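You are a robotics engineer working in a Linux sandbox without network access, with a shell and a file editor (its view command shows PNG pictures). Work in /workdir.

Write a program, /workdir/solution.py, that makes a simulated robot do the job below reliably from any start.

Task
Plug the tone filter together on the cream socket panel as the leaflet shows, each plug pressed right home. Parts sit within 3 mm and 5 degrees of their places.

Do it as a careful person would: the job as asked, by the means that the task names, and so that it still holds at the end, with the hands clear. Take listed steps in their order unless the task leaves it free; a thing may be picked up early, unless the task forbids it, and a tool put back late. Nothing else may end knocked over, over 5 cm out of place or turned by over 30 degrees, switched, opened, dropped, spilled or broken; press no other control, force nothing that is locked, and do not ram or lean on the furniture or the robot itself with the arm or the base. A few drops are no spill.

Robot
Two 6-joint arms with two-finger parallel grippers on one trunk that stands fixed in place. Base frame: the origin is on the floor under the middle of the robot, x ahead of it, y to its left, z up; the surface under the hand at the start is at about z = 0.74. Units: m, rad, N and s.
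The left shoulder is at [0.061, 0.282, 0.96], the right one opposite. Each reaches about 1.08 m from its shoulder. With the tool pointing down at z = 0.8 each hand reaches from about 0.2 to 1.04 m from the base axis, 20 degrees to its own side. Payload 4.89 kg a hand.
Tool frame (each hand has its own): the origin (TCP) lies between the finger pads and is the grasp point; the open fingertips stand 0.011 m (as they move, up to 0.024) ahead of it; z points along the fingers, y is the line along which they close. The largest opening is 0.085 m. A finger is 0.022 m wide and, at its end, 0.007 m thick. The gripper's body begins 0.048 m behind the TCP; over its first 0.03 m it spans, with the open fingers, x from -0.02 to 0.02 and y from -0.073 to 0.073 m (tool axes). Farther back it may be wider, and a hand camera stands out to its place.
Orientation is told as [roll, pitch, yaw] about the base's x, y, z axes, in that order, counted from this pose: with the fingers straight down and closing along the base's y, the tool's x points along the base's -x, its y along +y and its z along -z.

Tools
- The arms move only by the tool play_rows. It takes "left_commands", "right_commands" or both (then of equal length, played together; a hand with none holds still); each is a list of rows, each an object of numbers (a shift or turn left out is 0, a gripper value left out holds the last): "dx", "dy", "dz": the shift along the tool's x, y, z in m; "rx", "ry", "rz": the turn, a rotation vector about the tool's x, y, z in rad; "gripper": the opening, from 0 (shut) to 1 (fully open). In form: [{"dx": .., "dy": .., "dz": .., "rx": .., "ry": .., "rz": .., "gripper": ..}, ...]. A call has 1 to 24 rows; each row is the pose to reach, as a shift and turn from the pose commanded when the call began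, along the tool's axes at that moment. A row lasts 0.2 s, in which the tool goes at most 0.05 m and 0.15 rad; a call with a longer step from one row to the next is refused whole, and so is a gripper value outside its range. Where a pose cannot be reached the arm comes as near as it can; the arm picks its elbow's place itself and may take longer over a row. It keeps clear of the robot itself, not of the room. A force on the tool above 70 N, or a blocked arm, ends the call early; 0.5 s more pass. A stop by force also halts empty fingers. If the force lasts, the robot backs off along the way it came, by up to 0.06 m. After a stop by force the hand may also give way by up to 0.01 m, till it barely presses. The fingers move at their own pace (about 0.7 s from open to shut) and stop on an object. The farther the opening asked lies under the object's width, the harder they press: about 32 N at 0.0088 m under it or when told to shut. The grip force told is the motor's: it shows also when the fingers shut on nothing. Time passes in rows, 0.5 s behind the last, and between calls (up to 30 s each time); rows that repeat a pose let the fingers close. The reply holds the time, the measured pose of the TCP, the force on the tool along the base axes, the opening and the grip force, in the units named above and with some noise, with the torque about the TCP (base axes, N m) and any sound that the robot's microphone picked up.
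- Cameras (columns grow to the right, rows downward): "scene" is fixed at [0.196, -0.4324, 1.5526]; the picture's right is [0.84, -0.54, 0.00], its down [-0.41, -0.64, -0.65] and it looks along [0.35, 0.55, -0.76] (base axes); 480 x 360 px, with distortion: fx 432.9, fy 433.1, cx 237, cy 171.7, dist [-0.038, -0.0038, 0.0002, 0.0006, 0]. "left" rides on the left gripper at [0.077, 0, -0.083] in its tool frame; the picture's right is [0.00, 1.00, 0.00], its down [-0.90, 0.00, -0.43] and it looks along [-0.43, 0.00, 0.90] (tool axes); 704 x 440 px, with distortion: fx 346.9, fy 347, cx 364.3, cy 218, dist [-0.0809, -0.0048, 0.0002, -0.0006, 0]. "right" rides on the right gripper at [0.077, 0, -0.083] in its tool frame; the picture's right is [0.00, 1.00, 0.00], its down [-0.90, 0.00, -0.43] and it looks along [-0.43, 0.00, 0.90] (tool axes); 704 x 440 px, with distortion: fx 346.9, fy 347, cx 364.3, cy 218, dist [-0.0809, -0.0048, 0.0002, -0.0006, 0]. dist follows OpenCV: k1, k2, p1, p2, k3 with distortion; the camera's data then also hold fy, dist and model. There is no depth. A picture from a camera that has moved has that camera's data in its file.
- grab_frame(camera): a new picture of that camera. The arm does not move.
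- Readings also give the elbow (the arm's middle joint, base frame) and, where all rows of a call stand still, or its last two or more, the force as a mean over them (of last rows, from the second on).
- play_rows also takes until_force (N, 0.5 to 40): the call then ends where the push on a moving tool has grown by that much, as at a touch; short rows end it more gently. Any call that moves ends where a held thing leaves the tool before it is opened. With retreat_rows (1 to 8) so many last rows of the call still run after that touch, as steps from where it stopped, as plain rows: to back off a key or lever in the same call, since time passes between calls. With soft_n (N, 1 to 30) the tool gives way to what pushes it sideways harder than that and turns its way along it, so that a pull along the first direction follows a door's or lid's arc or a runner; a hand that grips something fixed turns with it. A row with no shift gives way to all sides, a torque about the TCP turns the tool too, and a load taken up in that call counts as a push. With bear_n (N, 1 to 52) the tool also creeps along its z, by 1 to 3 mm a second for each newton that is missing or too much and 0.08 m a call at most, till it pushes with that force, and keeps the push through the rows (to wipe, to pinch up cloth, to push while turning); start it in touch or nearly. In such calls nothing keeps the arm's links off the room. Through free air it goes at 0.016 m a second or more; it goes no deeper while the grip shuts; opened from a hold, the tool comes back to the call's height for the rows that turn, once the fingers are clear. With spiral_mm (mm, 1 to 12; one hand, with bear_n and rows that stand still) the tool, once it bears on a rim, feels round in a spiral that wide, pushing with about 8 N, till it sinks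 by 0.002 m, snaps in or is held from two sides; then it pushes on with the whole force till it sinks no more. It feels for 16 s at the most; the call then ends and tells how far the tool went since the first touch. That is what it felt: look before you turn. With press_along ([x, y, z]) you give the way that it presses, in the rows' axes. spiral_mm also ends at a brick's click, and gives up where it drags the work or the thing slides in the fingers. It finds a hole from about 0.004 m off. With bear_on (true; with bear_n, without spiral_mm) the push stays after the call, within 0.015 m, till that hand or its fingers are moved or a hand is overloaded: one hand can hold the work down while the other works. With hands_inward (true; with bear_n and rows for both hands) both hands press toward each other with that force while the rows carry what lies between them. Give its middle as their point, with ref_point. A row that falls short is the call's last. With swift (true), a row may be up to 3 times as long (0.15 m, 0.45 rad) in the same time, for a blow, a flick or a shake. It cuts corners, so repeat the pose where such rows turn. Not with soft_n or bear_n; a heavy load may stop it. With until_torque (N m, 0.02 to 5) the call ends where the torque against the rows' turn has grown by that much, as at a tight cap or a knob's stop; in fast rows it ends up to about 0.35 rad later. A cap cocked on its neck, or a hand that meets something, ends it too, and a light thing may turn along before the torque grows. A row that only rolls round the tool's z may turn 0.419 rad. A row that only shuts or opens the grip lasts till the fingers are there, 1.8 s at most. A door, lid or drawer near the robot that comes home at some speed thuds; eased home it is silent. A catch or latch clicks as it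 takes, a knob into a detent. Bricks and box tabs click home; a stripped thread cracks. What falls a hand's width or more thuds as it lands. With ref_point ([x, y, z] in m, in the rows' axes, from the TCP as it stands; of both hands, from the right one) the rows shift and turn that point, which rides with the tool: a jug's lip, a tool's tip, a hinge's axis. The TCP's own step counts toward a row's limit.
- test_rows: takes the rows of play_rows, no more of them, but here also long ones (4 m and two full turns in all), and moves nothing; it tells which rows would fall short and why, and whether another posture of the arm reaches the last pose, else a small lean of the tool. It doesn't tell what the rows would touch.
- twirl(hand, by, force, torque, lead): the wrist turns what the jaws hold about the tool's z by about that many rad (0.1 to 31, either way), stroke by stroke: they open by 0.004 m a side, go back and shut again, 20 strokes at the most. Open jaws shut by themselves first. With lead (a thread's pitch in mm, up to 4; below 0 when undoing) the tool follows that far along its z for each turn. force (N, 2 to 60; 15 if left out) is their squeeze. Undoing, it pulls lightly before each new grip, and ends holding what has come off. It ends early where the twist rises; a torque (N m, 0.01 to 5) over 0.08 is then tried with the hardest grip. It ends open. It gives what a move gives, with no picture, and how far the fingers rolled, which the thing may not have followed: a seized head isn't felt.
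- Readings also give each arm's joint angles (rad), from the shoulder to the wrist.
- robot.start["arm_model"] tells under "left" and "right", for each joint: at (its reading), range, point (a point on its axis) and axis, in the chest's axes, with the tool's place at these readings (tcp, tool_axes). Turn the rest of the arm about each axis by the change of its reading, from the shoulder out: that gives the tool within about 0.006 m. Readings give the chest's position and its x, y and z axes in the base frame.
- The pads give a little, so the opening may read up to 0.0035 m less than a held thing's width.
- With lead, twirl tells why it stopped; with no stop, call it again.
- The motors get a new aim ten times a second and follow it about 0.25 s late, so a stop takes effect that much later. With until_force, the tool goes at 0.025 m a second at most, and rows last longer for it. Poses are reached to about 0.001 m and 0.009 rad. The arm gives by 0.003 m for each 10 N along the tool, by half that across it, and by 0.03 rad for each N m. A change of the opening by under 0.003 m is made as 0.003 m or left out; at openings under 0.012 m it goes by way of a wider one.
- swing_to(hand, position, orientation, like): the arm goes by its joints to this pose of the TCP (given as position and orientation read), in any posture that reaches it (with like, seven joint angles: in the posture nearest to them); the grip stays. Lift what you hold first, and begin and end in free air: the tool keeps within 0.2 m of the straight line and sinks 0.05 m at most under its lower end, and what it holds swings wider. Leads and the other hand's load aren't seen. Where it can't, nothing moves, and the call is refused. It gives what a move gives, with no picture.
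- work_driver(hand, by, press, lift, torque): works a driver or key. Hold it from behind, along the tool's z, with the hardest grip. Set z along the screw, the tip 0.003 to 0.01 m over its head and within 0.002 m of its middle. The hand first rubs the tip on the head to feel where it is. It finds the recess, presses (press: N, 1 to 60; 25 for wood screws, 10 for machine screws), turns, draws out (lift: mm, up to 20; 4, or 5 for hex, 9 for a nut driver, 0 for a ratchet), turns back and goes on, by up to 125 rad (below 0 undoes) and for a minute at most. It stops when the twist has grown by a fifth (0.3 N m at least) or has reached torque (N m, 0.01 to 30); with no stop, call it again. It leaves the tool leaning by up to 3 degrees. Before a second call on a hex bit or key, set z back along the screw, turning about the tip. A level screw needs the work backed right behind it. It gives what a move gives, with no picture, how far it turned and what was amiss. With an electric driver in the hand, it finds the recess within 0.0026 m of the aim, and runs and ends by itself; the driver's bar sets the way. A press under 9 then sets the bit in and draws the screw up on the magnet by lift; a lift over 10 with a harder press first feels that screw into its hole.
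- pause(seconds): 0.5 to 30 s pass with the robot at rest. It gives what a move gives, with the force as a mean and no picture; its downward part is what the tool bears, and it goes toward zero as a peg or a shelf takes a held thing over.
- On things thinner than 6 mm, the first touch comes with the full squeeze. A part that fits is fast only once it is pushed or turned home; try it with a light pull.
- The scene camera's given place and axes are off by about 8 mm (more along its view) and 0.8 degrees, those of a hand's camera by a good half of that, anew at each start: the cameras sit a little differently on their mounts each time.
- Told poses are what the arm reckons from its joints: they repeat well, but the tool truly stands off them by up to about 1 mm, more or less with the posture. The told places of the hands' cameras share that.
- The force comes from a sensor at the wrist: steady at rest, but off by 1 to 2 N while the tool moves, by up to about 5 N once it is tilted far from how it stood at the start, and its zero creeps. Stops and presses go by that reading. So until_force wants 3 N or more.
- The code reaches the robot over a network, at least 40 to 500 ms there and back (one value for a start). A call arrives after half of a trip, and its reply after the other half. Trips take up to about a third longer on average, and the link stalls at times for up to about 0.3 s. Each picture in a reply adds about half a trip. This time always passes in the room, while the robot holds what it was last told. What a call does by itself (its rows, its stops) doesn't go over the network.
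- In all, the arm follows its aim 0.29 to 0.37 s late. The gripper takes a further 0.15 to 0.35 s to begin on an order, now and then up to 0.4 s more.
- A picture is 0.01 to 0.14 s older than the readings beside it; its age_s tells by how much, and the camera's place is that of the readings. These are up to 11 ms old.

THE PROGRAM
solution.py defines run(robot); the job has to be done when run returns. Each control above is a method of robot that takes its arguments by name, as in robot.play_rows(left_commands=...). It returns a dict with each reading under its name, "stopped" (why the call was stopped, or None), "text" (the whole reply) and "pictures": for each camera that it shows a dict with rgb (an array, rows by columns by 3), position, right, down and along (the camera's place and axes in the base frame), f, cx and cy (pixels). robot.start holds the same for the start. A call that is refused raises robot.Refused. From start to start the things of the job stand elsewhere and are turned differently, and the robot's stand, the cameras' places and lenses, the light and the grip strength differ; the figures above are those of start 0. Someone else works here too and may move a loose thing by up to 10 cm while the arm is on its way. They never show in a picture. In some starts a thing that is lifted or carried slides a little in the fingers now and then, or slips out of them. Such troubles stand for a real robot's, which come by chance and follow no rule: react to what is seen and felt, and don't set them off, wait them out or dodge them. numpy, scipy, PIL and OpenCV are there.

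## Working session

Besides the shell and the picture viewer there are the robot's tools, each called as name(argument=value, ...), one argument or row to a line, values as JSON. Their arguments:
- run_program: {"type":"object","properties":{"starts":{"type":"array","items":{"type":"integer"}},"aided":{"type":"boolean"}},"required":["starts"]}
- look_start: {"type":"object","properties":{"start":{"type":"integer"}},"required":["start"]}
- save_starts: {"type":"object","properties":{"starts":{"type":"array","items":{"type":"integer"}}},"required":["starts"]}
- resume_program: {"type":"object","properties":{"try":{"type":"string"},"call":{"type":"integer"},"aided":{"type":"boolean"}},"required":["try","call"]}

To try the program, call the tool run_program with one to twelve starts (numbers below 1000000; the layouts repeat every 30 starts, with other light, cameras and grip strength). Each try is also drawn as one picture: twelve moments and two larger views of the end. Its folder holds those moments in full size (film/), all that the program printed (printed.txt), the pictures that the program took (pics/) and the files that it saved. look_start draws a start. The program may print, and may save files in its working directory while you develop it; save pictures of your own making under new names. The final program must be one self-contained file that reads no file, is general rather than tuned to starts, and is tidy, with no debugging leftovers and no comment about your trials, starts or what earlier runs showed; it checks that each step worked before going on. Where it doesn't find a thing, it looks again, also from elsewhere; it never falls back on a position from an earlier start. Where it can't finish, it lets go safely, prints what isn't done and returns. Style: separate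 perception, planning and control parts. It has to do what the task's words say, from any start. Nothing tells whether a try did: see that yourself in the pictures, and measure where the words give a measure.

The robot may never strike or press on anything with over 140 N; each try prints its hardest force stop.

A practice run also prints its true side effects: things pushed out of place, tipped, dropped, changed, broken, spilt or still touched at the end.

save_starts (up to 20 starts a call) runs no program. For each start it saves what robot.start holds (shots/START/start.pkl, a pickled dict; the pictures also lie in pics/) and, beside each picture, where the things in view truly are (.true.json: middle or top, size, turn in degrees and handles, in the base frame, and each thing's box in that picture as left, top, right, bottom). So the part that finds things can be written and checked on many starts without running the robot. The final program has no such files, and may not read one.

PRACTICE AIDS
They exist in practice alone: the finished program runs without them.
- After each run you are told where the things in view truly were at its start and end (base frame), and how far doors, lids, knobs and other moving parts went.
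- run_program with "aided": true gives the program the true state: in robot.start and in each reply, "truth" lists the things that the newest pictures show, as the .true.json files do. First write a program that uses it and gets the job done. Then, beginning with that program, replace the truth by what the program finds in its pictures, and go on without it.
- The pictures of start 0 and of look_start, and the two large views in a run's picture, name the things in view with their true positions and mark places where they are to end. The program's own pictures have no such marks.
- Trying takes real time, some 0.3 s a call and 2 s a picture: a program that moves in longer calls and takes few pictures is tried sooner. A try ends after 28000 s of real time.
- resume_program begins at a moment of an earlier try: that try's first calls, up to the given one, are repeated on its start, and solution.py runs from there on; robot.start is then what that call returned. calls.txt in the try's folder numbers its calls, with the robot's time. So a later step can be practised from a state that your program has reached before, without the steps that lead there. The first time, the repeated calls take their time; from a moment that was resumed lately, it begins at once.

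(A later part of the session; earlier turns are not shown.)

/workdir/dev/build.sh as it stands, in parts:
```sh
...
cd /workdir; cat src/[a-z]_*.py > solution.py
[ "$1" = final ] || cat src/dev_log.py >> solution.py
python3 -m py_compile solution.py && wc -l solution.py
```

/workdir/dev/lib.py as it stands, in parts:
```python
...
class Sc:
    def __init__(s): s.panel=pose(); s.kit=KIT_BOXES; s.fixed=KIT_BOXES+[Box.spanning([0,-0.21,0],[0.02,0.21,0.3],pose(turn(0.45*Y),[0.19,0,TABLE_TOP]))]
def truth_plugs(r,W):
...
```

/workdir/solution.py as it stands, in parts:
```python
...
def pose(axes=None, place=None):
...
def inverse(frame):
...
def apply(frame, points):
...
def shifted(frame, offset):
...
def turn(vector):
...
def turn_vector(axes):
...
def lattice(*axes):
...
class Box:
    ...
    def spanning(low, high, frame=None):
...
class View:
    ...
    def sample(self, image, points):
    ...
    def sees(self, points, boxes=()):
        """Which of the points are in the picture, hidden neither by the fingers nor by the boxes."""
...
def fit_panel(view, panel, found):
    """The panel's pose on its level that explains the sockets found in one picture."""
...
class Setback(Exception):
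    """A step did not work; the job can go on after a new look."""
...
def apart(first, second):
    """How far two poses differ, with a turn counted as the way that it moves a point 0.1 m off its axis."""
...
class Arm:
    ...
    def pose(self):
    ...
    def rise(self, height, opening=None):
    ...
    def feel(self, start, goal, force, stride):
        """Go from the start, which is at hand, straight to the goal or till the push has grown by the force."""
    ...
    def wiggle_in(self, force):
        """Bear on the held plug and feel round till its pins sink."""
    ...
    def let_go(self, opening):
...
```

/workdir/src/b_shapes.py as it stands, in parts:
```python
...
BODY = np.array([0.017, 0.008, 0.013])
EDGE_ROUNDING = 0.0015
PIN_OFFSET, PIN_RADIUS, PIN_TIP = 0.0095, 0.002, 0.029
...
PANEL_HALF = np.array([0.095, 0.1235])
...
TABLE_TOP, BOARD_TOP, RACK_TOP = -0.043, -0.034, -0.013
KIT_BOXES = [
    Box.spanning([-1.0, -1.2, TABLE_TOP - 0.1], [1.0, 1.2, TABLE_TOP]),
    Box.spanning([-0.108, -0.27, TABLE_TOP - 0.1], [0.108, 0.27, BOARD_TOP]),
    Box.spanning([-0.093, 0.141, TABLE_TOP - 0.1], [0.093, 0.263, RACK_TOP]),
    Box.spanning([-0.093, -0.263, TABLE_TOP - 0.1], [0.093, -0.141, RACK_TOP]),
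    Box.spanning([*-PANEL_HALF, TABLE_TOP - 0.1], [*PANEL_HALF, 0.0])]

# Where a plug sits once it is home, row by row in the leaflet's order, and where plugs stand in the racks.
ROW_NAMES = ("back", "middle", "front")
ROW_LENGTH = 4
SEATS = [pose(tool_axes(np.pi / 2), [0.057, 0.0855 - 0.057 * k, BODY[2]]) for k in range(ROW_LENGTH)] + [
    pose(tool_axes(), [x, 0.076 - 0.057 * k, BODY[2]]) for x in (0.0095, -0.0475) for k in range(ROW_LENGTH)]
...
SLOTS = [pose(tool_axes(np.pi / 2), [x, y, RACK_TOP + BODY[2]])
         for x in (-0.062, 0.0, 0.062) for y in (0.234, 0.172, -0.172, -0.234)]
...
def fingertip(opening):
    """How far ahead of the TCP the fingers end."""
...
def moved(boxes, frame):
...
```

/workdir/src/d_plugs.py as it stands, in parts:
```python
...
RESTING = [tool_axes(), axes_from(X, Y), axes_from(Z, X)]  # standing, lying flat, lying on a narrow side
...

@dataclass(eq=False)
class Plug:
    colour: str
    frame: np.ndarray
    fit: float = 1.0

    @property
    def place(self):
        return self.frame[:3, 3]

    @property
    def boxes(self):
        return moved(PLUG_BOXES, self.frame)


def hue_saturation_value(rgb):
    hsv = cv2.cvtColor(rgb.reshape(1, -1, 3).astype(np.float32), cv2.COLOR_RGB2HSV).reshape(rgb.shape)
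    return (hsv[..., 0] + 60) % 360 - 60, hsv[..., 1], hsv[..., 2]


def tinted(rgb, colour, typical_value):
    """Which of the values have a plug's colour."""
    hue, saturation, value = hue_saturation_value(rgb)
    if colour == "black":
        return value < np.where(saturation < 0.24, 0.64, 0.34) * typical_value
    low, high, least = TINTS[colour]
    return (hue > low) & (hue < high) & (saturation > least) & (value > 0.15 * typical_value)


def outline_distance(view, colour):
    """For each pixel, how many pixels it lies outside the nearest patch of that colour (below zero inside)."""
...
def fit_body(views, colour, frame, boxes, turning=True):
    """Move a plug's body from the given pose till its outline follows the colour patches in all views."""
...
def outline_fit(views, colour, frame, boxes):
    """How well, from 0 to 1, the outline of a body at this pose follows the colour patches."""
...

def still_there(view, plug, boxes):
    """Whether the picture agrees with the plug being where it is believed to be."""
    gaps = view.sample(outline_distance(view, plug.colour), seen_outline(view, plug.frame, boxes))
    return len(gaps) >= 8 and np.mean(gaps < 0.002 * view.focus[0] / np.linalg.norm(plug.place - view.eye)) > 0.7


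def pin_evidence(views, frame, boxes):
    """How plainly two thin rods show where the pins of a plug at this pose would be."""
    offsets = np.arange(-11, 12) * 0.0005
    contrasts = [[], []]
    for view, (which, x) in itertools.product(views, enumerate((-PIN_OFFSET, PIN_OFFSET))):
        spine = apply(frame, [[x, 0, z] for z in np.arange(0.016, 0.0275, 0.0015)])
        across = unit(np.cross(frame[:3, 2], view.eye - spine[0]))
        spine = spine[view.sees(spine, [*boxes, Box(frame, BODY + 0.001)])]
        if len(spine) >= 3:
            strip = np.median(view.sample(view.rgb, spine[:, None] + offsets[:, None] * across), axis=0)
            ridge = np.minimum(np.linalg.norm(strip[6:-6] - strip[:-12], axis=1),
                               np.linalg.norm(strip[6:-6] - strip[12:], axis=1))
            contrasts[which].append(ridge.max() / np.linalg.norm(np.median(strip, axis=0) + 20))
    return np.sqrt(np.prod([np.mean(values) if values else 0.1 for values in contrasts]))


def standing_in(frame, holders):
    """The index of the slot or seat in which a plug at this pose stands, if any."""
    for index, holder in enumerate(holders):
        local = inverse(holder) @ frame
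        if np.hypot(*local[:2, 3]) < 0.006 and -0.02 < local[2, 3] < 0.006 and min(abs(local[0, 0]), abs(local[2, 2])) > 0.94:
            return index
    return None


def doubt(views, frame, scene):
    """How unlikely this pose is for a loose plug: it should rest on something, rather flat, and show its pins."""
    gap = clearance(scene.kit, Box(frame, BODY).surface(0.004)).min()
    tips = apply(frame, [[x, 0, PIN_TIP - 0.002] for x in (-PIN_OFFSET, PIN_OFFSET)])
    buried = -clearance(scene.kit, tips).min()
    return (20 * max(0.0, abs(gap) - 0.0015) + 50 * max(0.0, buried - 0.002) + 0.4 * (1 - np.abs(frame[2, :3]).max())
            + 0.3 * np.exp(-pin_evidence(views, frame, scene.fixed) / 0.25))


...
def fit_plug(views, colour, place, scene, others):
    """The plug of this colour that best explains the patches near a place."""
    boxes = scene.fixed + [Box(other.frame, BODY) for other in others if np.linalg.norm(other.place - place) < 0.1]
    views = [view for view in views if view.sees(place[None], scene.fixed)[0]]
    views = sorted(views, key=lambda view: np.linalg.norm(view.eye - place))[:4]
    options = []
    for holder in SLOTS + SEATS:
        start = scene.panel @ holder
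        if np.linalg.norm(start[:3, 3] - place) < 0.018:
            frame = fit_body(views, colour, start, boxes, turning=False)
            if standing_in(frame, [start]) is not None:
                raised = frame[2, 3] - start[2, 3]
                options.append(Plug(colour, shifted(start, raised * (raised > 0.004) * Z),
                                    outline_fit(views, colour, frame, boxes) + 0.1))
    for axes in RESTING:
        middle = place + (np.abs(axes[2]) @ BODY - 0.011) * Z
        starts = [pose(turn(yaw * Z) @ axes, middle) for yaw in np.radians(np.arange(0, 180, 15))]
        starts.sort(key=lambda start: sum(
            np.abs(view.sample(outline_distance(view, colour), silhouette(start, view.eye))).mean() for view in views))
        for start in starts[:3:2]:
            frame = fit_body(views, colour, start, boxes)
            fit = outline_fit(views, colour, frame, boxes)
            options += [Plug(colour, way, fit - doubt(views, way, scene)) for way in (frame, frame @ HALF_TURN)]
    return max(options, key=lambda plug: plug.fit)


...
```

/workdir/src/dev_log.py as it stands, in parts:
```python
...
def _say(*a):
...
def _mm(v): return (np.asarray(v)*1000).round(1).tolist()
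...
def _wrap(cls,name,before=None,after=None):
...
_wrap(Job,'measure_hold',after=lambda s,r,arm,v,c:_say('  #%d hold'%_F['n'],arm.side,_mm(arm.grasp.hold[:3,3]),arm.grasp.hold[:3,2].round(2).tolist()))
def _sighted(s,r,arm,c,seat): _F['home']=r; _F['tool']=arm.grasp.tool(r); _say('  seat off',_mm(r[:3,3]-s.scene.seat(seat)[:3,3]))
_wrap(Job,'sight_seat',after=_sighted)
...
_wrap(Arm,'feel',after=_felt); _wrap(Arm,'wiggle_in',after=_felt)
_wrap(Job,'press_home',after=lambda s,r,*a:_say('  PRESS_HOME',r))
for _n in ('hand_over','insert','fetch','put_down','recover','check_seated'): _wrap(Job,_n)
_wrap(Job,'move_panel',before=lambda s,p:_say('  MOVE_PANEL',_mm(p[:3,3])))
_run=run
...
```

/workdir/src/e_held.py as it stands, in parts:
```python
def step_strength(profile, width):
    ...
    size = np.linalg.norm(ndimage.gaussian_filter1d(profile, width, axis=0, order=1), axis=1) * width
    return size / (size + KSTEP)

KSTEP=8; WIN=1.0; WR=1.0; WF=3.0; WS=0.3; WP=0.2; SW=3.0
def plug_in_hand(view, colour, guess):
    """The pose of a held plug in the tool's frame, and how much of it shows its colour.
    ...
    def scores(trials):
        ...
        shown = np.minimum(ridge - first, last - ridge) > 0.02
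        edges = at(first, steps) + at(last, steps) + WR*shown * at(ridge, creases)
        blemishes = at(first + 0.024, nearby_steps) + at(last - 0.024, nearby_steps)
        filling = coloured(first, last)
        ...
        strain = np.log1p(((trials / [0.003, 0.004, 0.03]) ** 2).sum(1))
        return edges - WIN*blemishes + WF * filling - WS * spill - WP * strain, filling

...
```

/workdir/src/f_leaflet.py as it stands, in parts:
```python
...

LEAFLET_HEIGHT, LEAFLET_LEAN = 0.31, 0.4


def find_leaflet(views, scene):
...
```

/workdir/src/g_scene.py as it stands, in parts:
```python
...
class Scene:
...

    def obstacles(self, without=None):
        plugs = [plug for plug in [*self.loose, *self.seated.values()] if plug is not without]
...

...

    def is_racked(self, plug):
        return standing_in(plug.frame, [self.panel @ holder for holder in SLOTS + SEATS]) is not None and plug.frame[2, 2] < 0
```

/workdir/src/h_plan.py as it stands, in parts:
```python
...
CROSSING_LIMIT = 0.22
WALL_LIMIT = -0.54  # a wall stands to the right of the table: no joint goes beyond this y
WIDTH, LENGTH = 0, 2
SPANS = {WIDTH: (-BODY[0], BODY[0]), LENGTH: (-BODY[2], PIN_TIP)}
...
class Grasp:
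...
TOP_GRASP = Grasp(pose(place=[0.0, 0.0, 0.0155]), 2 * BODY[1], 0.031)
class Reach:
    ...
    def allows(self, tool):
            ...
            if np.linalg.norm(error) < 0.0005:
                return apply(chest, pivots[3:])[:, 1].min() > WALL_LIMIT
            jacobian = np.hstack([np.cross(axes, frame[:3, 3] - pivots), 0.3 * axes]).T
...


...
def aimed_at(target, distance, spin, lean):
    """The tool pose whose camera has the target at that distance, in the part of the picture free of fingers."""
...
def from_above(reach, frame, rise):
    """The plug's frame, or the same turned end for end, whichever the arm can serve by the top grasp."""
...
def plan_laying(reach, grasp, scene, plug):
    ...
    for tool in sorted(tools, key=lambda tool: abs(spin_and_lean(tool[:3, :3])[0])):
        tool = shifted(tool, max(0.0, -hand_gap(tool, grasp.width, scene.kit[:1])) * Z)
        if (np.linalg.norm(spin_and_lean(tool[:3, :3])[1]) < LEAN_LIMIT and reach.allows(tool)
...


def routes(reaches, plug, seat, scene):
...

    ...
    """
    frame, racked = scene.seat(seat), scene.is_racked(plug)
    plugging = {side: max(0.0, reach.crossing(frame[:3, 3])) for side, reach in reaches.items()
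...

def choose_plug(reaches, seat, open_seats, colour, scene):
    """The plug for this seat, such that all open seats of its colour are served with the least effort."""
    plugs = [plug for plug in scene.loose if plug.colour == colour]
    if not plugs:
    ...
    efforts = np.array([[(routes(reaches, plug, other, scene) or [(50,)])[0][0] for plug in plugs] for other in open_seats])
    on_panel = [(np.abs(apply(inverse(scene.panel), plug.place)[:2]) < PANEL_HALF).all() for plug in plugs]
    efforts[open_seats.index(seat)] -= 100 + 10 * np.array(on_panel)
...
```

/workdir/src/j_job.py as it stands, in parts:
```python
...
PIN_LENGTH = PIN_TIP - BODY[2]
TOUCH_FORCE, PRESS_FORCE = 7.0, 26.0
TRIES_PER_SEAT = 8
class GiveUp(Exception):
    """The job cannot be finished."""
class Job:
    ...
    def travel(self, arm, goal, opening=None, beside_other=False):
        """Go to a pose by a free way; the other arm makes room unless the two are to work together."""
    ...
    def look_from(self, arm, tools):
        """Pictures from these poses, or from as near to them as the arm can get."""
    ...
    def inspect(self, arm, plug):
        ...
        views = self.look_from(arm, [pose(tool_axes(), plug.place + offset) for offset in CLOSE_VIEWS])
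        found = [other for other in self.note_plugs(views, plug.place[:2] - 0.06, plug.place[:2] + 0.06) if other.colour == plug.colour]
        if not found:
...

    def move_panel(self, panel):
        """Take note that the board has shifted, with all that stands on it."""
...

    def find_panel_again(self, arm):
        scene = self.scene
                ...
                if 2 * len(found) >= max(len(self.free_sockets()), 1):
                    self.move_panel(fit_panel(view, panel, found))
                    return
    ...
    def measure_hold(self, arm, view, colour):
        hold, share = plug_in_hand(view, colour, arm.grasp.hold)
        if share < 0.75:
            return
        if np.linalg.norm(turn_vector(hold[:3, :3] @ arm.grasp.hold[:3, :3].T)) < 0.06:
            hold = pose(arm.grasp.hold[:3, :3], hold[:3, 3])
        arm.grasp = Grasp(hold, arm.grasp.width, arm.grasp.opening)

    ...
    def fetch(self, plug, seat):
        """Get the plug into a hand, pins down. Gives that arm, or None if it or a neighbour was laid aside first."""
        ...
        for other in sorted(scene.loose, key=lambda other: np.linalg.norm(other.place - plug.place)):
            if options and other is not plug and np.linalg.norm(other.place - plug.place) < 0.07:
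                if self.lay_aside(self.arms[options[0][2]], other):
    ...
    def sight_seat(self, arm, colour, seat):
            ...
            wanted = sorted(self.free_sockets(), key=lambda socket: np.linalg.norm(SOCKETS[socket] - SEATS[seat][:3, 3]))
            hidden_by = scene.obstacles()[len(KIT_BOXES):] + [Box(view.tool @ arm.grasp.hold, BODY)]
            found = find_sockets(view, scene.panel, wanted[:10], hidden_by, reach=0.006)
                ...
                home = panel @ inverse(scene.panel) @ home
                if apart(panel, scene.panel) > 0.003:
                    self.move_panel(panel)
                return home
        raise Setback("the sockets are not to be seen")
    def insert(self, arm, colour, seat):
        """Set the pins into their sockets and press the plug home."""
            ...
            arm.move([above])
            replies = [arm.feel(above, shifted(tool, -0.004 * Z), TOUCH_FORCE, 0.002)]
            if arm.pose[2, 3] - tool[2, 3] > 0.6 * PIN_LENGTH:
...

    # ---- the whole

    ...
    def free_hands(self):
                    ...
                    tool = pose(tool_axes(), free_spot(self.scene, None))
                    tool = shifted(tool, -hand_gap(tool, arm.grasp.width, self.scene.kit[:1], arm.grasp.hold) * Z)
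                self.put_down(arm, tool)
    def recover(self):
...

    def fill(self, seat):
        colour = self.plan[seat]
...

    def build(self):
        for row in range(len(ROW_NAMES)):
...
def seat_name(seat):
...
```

View /workdir/tmp/m.png

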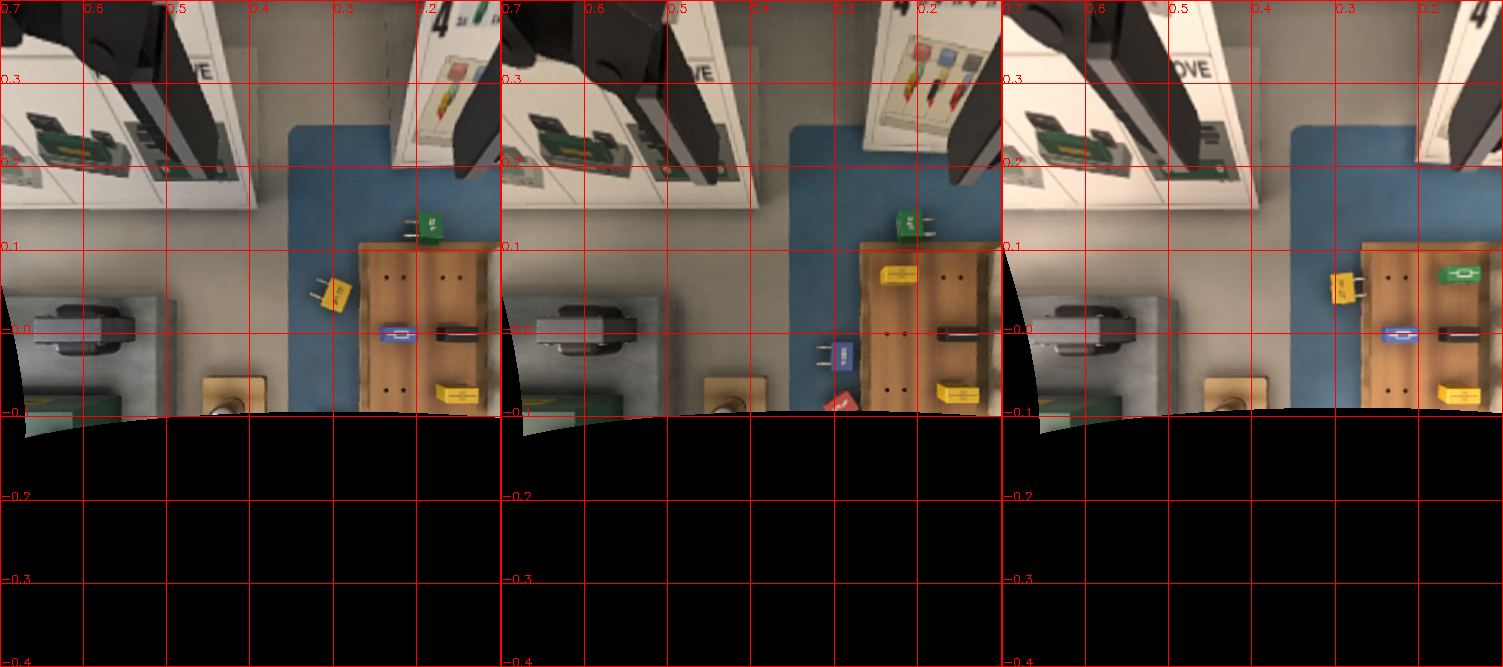

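```bash
cd /workdir; cat > dev/sub.py <<'E'
def sub(f,a,b,n=1):
    s=open('/workdir/src/'+f).read(); assert s.count(a)>=1,(f,a); open('/workdir/src/'+f,'w').write(s.replace(a,b) if n==0 else s.replace(a,b,n))
def cut(f,a,b,new):
    """replace from the start of a up to (not including) b"""
    s=open('/workdir/src/'+f).read(); i=s.index(a); j=s.index(b,i+1); open('/workdir/src/'+f,'w').write(s[:i]+new+s[j:])
E
python3 - <<'E'
exec(open('dev/sub.py').read())
sub('b_shapes.py','EDGE_ROUNDING = 0.0015','EDGE_ROUNDING = 0.0025')
sub('e_held.py','size + KSTEP','size + 8'); sub('e_held.py','KSTEP=8; WIN=1.0; WR=1.0; WF=3.0; WS=0.3; WP=0.2; SW=3.0\n','\n')
sub('e_held.py',', SW)',', 3)',0); sub('e_held.py','WR*shown','0.5 * shown'); sub('e_held.py','WIN*blemishes + WF * filling - WS * spill - WP * strain','0.5 * blemishes + 3 * filling - 0.3 * spill - 0.2 * strain')
cut('b_shapes.py','KIT_BOXES = [','\n# Where a plug sits','''TABLE = Box.spanning([-1.0, -1.2, TABLE_TOP - 0.1], [1.0, 1.2, TABLE_TOP])
PANEL = Box.spanning([*-PANEL_HALF, TABLE_TOP - 0.1], [*PANEL_HALF, 0.0])
BOARD_BOXES = [
    Box.spanning([-0.108, -0.27, TABLE_TOP - 0.1], [0.108, 0.27, BOARD_TOP]),
    Box.spanning([-0.093, 0.141, TABLE_TOP - 0.1], [0.093, 0.263, RACK_TOP]),
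    Box.spanning([-0.093, -0.263, TABLE_TOP - 0.1], [0.093, -0.141, RACK_TOP])]
LEAFLET_HEIGHT, LEAFLET_LEAN = 0.31, 0.4

# Kept clear of: the wall on the right and, on the left, the next work place with its leaflet, chassis and block.
WALL = -0.65
SURROUNDINGS = [
    Box.spanning([-1.0, WALL - 0.1, TABLE_TOP], [1.0, WALL, 1.0]),
    Box.spanning([0.0, 0.385, 0.0], [0.1, 0.85, LEAFLET_HEIGHT], pose(turn(LEAFLET_LEAN * Y), [0.14, 0.0, TABLE_TOP])),
    Box.spanning([-0.2, 0.48, TABLE_TOP], [0.05, 0.85, 0.09]),
    Box.spanning([-0.122, 0.378, TABLE_TOP], [-0.048, 0.452, -0.023]),
    Box.spanning([-0.102, 0.398, TABLE_TOP], [-0.068, 0.432, 0.022])]
''')
sub('f_leaflet.py','LEAFLET_HEIGHT, LEAFLET_LEAN = 0.31, 0.4\n\n','')
sub('h_plan.py','WALL_LIMIT = -0.54  # a wall stands to the right of the table: no joint goes beyond this y\n','JOINT_GIRTH = 0.11\n')
sub('h_plan.py','.min() > WALL_LIMIT','.min() > WALL + JOINT_GIRTH')
sub('h_plan.py','scene.kit[:1]','[TABLE]',0); sub('j_job.py','self.scene.kit[:1]','[TABLE]',0)
cut('g_scene.py','@dataclass','    def obstacles','''@dataclass
class Scene:
    """What the robot knows of the table. The world's frame is the panel's as it was first found."""
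    panel: np.ndarray = field(default_factory=pose)
    board: np.ndarray = field(default_factory=pose)
    leaflet: Box = None
    loose: list = field(default_factory=list)
    seated: dict = field(default_factory=dict)
    clutter: np.ndarray = field(default_factory=lambda: np.zeros((0, 3)))

    @property
    def kit(self):
        return [TABLE, PANEL.moved(self.panel), *moved(BOARD_BOXES, self.board)]

    @property
    def fixed(self):
        return self.kit + SURROUNDINGS + ([self.leaflet] if self.leaflet else [])

    @property
    def holders(self):
        """The poses in which a plug can stand on its pins."""
        return [self.panel @ seat for seat in SEATS] + [self.board @ slot for slot in SLOTS]

''')
s=open('src/g_scene.py').read(); s=s[:s.index('    def is_racked')]+'''    def seat_under(self, plug):
        """The seat in whose sockets the plug stands, if any."""
        return next((seat for seat in range(len(SEATS)) if plug.stands and stands_in(plug.frame, self.seat(seat))), None)

    def shift_panel(self, panel):
        """Take note of the panel's new pose. It slides a little on the board; farther it only goes with the board."""
        change = panel @ inverse(self.panel)
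        carried = list(self.seated.values())
        if np.linalg.norm(panel[:3, 3] - self.panel[:3, 3]) > 0.015:
            self.board = change @ self.board
            carried += [plug for plug in self.loose if plug.stands]
        for plug in carried:
            plug.frame = change @ plug.frame
        self.panel = panel

'''; open('src/g_scene.py','w').write(s)
sub('d_plugs.py','''    @property
    def boxes(self):''','''    @property
    def stands(self):
        return self.frame[2, 2] < -0.95

    @property
    def boxes(self):''')
sub('d_plugs.py','''        return value < np.where(saturation < 0.24, 0.64, 0.34) * typical_value''',
'''        mirrored = np.where(hue < 70, np.interp(saturation, [0.4, 0.56], [0.47, 0.33]), 0.33)
        return value < np.maximum(np.interp(saturation, [0.1, 0.24, 0.4], [0.7, 0.56, 0.33]), mirrored) * typical_value''')
cut('d_plugs.py','def still_there','def pin_evidence','''def still_there(view, plug, boxes):
    """Whether the plug's upper face shows its colour where it is believed to be."""
    axis = np.abs(plug.frame[2, :3]).argmax()
    face = np.insert(lattice(*[np.linspace(-0.8, 0.8, 7)] * 2), axis, np.sign(plug.frame[2, axis]), axis=1)
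    points = apply(plug.frame, face * BODY)
    points = points[view.sees(points, boxes)]
    return len(points) > 10 and np.mean(view.sample(outline_distance(view, plug.colour), points) < 0) > 0.6


''')
cut('d_plugs.py','def standing_in','def doubt','''def stands_in(frame, holder):
    """Whether a plug at this pose has its pins in the holes of a slot or seat."""
    local = inverse(holder) @ frame
    return np.hypot(*local[:2, 3]) < 0.007 and -0.02 < local[2, 3] < 0.006 and min(abs(local[0, 0]), abs(local[2, 2])) > 0.94


''')
cut('d_plugs.py','    for holder in SLOTS + SEATS:','    for axes in RESTING','''    for holder in scene.holders:
        if np.linalg.norm(holder[:3, 3] - place) < 0.02:
            frame = fit_body(views, colour, holder, boxes, turning=False)
            if stands_in(frame, holder):
                offset = frame[:3, 3] - holder[:3, 3]
                offset -= np.clip(offset, [-0.001, -0.001, -1.0], [0.001, 0.001, 0.004])
                options.append(Plug(colour, shifted(holder, offset), outline_fit(views, colour, frame, boxes) + 0.1))
''')
sub('h_plan.py','frame, racked = scene.seat(seat), scene.is_racked(plug)','frame, racked = scene.seat(seat), plug.stands')
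sub('h_plan.py','plugs = [plug for plug in scene.loose if plug.colour == colour]','plugs = [plug for plug in scene.loose if plug.colour == colour and scene.seat_under(plug) is None]')
sub('h_plan.py','''    on_panel =''','''    efforts += [40 * max(0.0, 0.7 - plug.fit) for plug in plugs]
    on_panel =''')
cut('j_job.py','    def move_panel','    def find_panel_again','')
sub('j_job.py','self.move_panel(fit_panel(view, panel, found))','scene.shift_panel(fit_panel(view, panel, found))')
sub('j_job.py','''                if apart(panel, scene.panel) > 0.003:
                    self.move_panel(panel)
''','''                scene.shift_panel(panel)
''')
sub('j_job.py','scene.obstacles()[len(KIT_BOXES):]','scene.obstacles()[len(scene.kit):]')
sub('j_job.py','''        if share < 0.75:
            return
        if np.linalg.norm(turn_vector(hold[:3, :3] @ arm.grasp.hold[:3, :3].T)) < 0.06:
            hold = pose(arm.grasp.hold[:3, :3], hold[:3, 3])
        arm.grasp = Grasp(hold, arm.grasp.width, arm.grasp.opening)''','''        if share > 0.5:
            arm.grasp = Grasp(hold, arm.grasp.width, arm.grasp.opening)''')
sub('j_job.py','TOUCH_FORCE, PRESS_FORCE = 7.0, 26.0','TOUCH_FORCE, ENTRY_FORCE, PRESS_FORCE = 7.0, 12.0, 26.0')
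cut('j_job.py','            replies = [arm.feel(above','    # ---- the whole','''            replies = [arm.feel(above, shifted(tool, -0.01 * Z), ENTRY_FORCE, 0.002)]
            if arm.pose[2, 3] - tool[2, 3] > 0.75 * PIN_LENGTH:
                replies.append(arm.wiggle_in(PRESS_FORCE))
            if arm.pose[2, 3] - tool[2, 3] <= 0.75 * PIN_LENGTH:
                replies.append(arm.feel(arm.pose, shifted(arm.pose, -0.036 * Z), PRESS_FORCE, 0.002))
                break
            arm.rise(0.03)
        else:
            raise Setback("the pins do not go into their sockets")
        snapped = any("snap" in reply["text"] for reply in replies)
        short = arm.pose[2, 3] - tool[2, 3]
        arm.let_go(TOP_GRASP.opening)
        self.scene.seated[seat] = Plug(colour, home)
        arm.rise(0.05)
        if not snapped or abs(short) > 0.002:
            self.press_home(seat)

    def press_home(self, seat):
        """Press on a plug's top with the shut fingertips; the height at which they stop tells whether it is home."""
        for arm in sorted(self.arms.values(), key=lambda arm: arm.side in self.parked):
            home = from_above(arm.reach, self.scene.seat(seat), 0.04)
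            if home is not None:
                tool = home @ pose(place=-(BODY[2] + fingertip(0.0)) * Z)
                self.travel(arm, shifted(tool, 0.022 * Z), 0.0)
                arm.feel(shifted(tool, 0.022 * Z), shifted(tool, -0.022 * Z), PRESS_FORCE, 0.002)
                short = arm.pose[2, 3] - tool[2, 3]
                arm.rise(0.05)
                if abs(short) < 0.0025:
                    return
                break
        raise Setback(f"the {self.scene.seated.pop(seat).colour} plug is not home")

''')
cut('j_job.py','    def fill(self, seat):','    def build','''    def try_seat(self, seat):
        """One step toward having the seat's plug home."""
        scene, colour = self.scene, self.plan[seat]
        for plug in scene.loose:
            if scene.seat_under(plug) == seat:
                if plug.colour != colour:
                    raise GiveUp(f"a {plug.colour} plug stands in the {seat_name(seat)}")
                scene.loose.remove(plug)
                scene.seated[seat] = Plug(colour, scene.seat(seat))
                self.press_home(seat)
                return
        open_seats = [other for other in range(len(SEATS)) if self.plan[other] == colour and other not in scene.seated]
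        plug = choose_plug(self.reaches, seat, open_seats, colour, scene)
        if plug is None:
            raise Setback(f"no {colour} plug is in sight")
        arm = self.fetch(plug, seat)
        if arm:
            self.insert(arm, colour, seat)

    def fill(self, seat):
        for _ in range(TRIES_PER_SEAT):
            try:
                self.try_seat(seat)
            except Setback as setback:
                print(f"{seat_name(seat)}: {setback}; looking again.")
                self.recover()
            if seat in self.scene.seated:
                return
        raise GiveUp(f"the {self.plan[seat]} plug could not be put in")

    def check_seated(self):
        """Look over the panel, and feel for the plugs that are not seen in their seats."""
        scene = self.scene
        arm = next((arm for arm in self.arms.values() if arm.side not in self.parked), self.arms["right"])
        unseen = dict(scene.seated)
        try:
            for y in (0.0, 0.07, -0.07):
                for view in self.look_from(arm, [aimed_at(apply(scene.panel, [0.01, y, 0.0]), 0.22, 0.0, (0.0, 0.1))]):
                    unseen = {seat: plug for seat, plug in unseen.items()
                              if not still_there(view, plug, scene.obstacles(without=plug))}
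                if not unseen:
                    return
            self.find_panel_again(arm)
            for seat in unseen:
                self.press_home(seat)
        except Setback as setback:
            print(f"While checking the panel: {setback}; looking again.")
            self.recover()

''')
sub('j_job.py','''            if options and other is not plug and np.linalg.norm(other.place - plug.place) < 0.07:''','''            near = other is not plug and np.linalg.norm(other.place - plug.place) < 0.07
            if options and near and scene.seat_under(other) is None:''')
sub('j_job.py','''                       if other.colour == plug.colour]''' if False else '''0.06) if other.colour == plug.colour]''','''0.06)
                 if other.colour == plug.colour and self.scene.seat_under(other) is None]''')
sub('dev_log.py',"_wrap(Job,'move_panel',before=lambda s,p:_say('  MOVE_PANEL',_mm(p[:3,3])))","_wrap(Scene,'shift_panel',before=lambda s,p:_say('  panel',_mm(p[:2,3]),round(float(np.degrees(p[1,0])),2)))")
sub('dev_log.py',"; _say('  seat off',_mm(r[:3,3]-s.scene.seat(seat)[:3,3]))","")
sub('dev_log.py',"_say('  PRESS_HOME',r)","_say('  PRESS_HOME ok')")
E
sed -i 's/KIT_BOXES/Scene().kit/g' dev/lib.py; sed -i '/^class Sc:/,+1d' dev/lib.py; echo 'Sc=Scene' >> dev/lib.py; grep -n "KIT_BOXES\|is_racked\|standing_in\|move_panel" src/*.py; dev/build.sh; python3 -m pyflakes solution.py 2>&1 | head; cat tmp/t4.py
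```

```text
1682 solution.py
python3.13: No module named pyflakes
exec(open('dev/lib.py').read())
for k in RUNS:
    V,cal=cached(k); sc=Sc()
    for s in SIDES:
        vs=[(v,r) for tag,sd,v,r in V if tag=='survey' and sd==s]
        T={tuple(t[1].round(3)):t for v,r in vs for t in truth_plugs(r,cal[s].world)}; T=[t for t in T.values() if t[1][1]*OUTWARD[s]>0 and abs(t[1][1])>0.09]
        t=time.time(); P=find_plugs([v for v,r in vs],sc,(-0.25,min(0,0.45*OUTWARD[s])),(0.25,max(0,0.45*OUTWARD[s])))
        print(k,s,len(P),len(T),round(time.time()-t,1))
        for p in P:
            c=compare(p,T)
            if not c.startswith('   ') or '/0 ' not in c or p.fit<0.7: print(c)
```

```bash
cd /workdir; ls; wc -l src/*.py solution.py; cat dev/build.sh
```

```text
__pycache__
dev
pics
runs
shots
solution.py
src
start0
tmp
tools_montage.py
   130 src/a_geometry.py
    75 src/b_shapes.py
   194 src/c_panel.py
   204 src/d_plugs.py
    59 src/dev_log.py
    72 src/e_held.py
    78 src/f_leaflet.py
    51 src/g_scene.py
   283 src/h_plan.py
   120 src/i_control.py
   416 src/j_job.py
  1682 solution.py
  3364 total
#!/bin/bash
cd /workdir; cat src/[a-z]_*.py > solution.py
[ "$1" = final ] || cat src/dev_log.py >> solution.py
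python3 -m py_compile solution.py && wc -l solution.py
```

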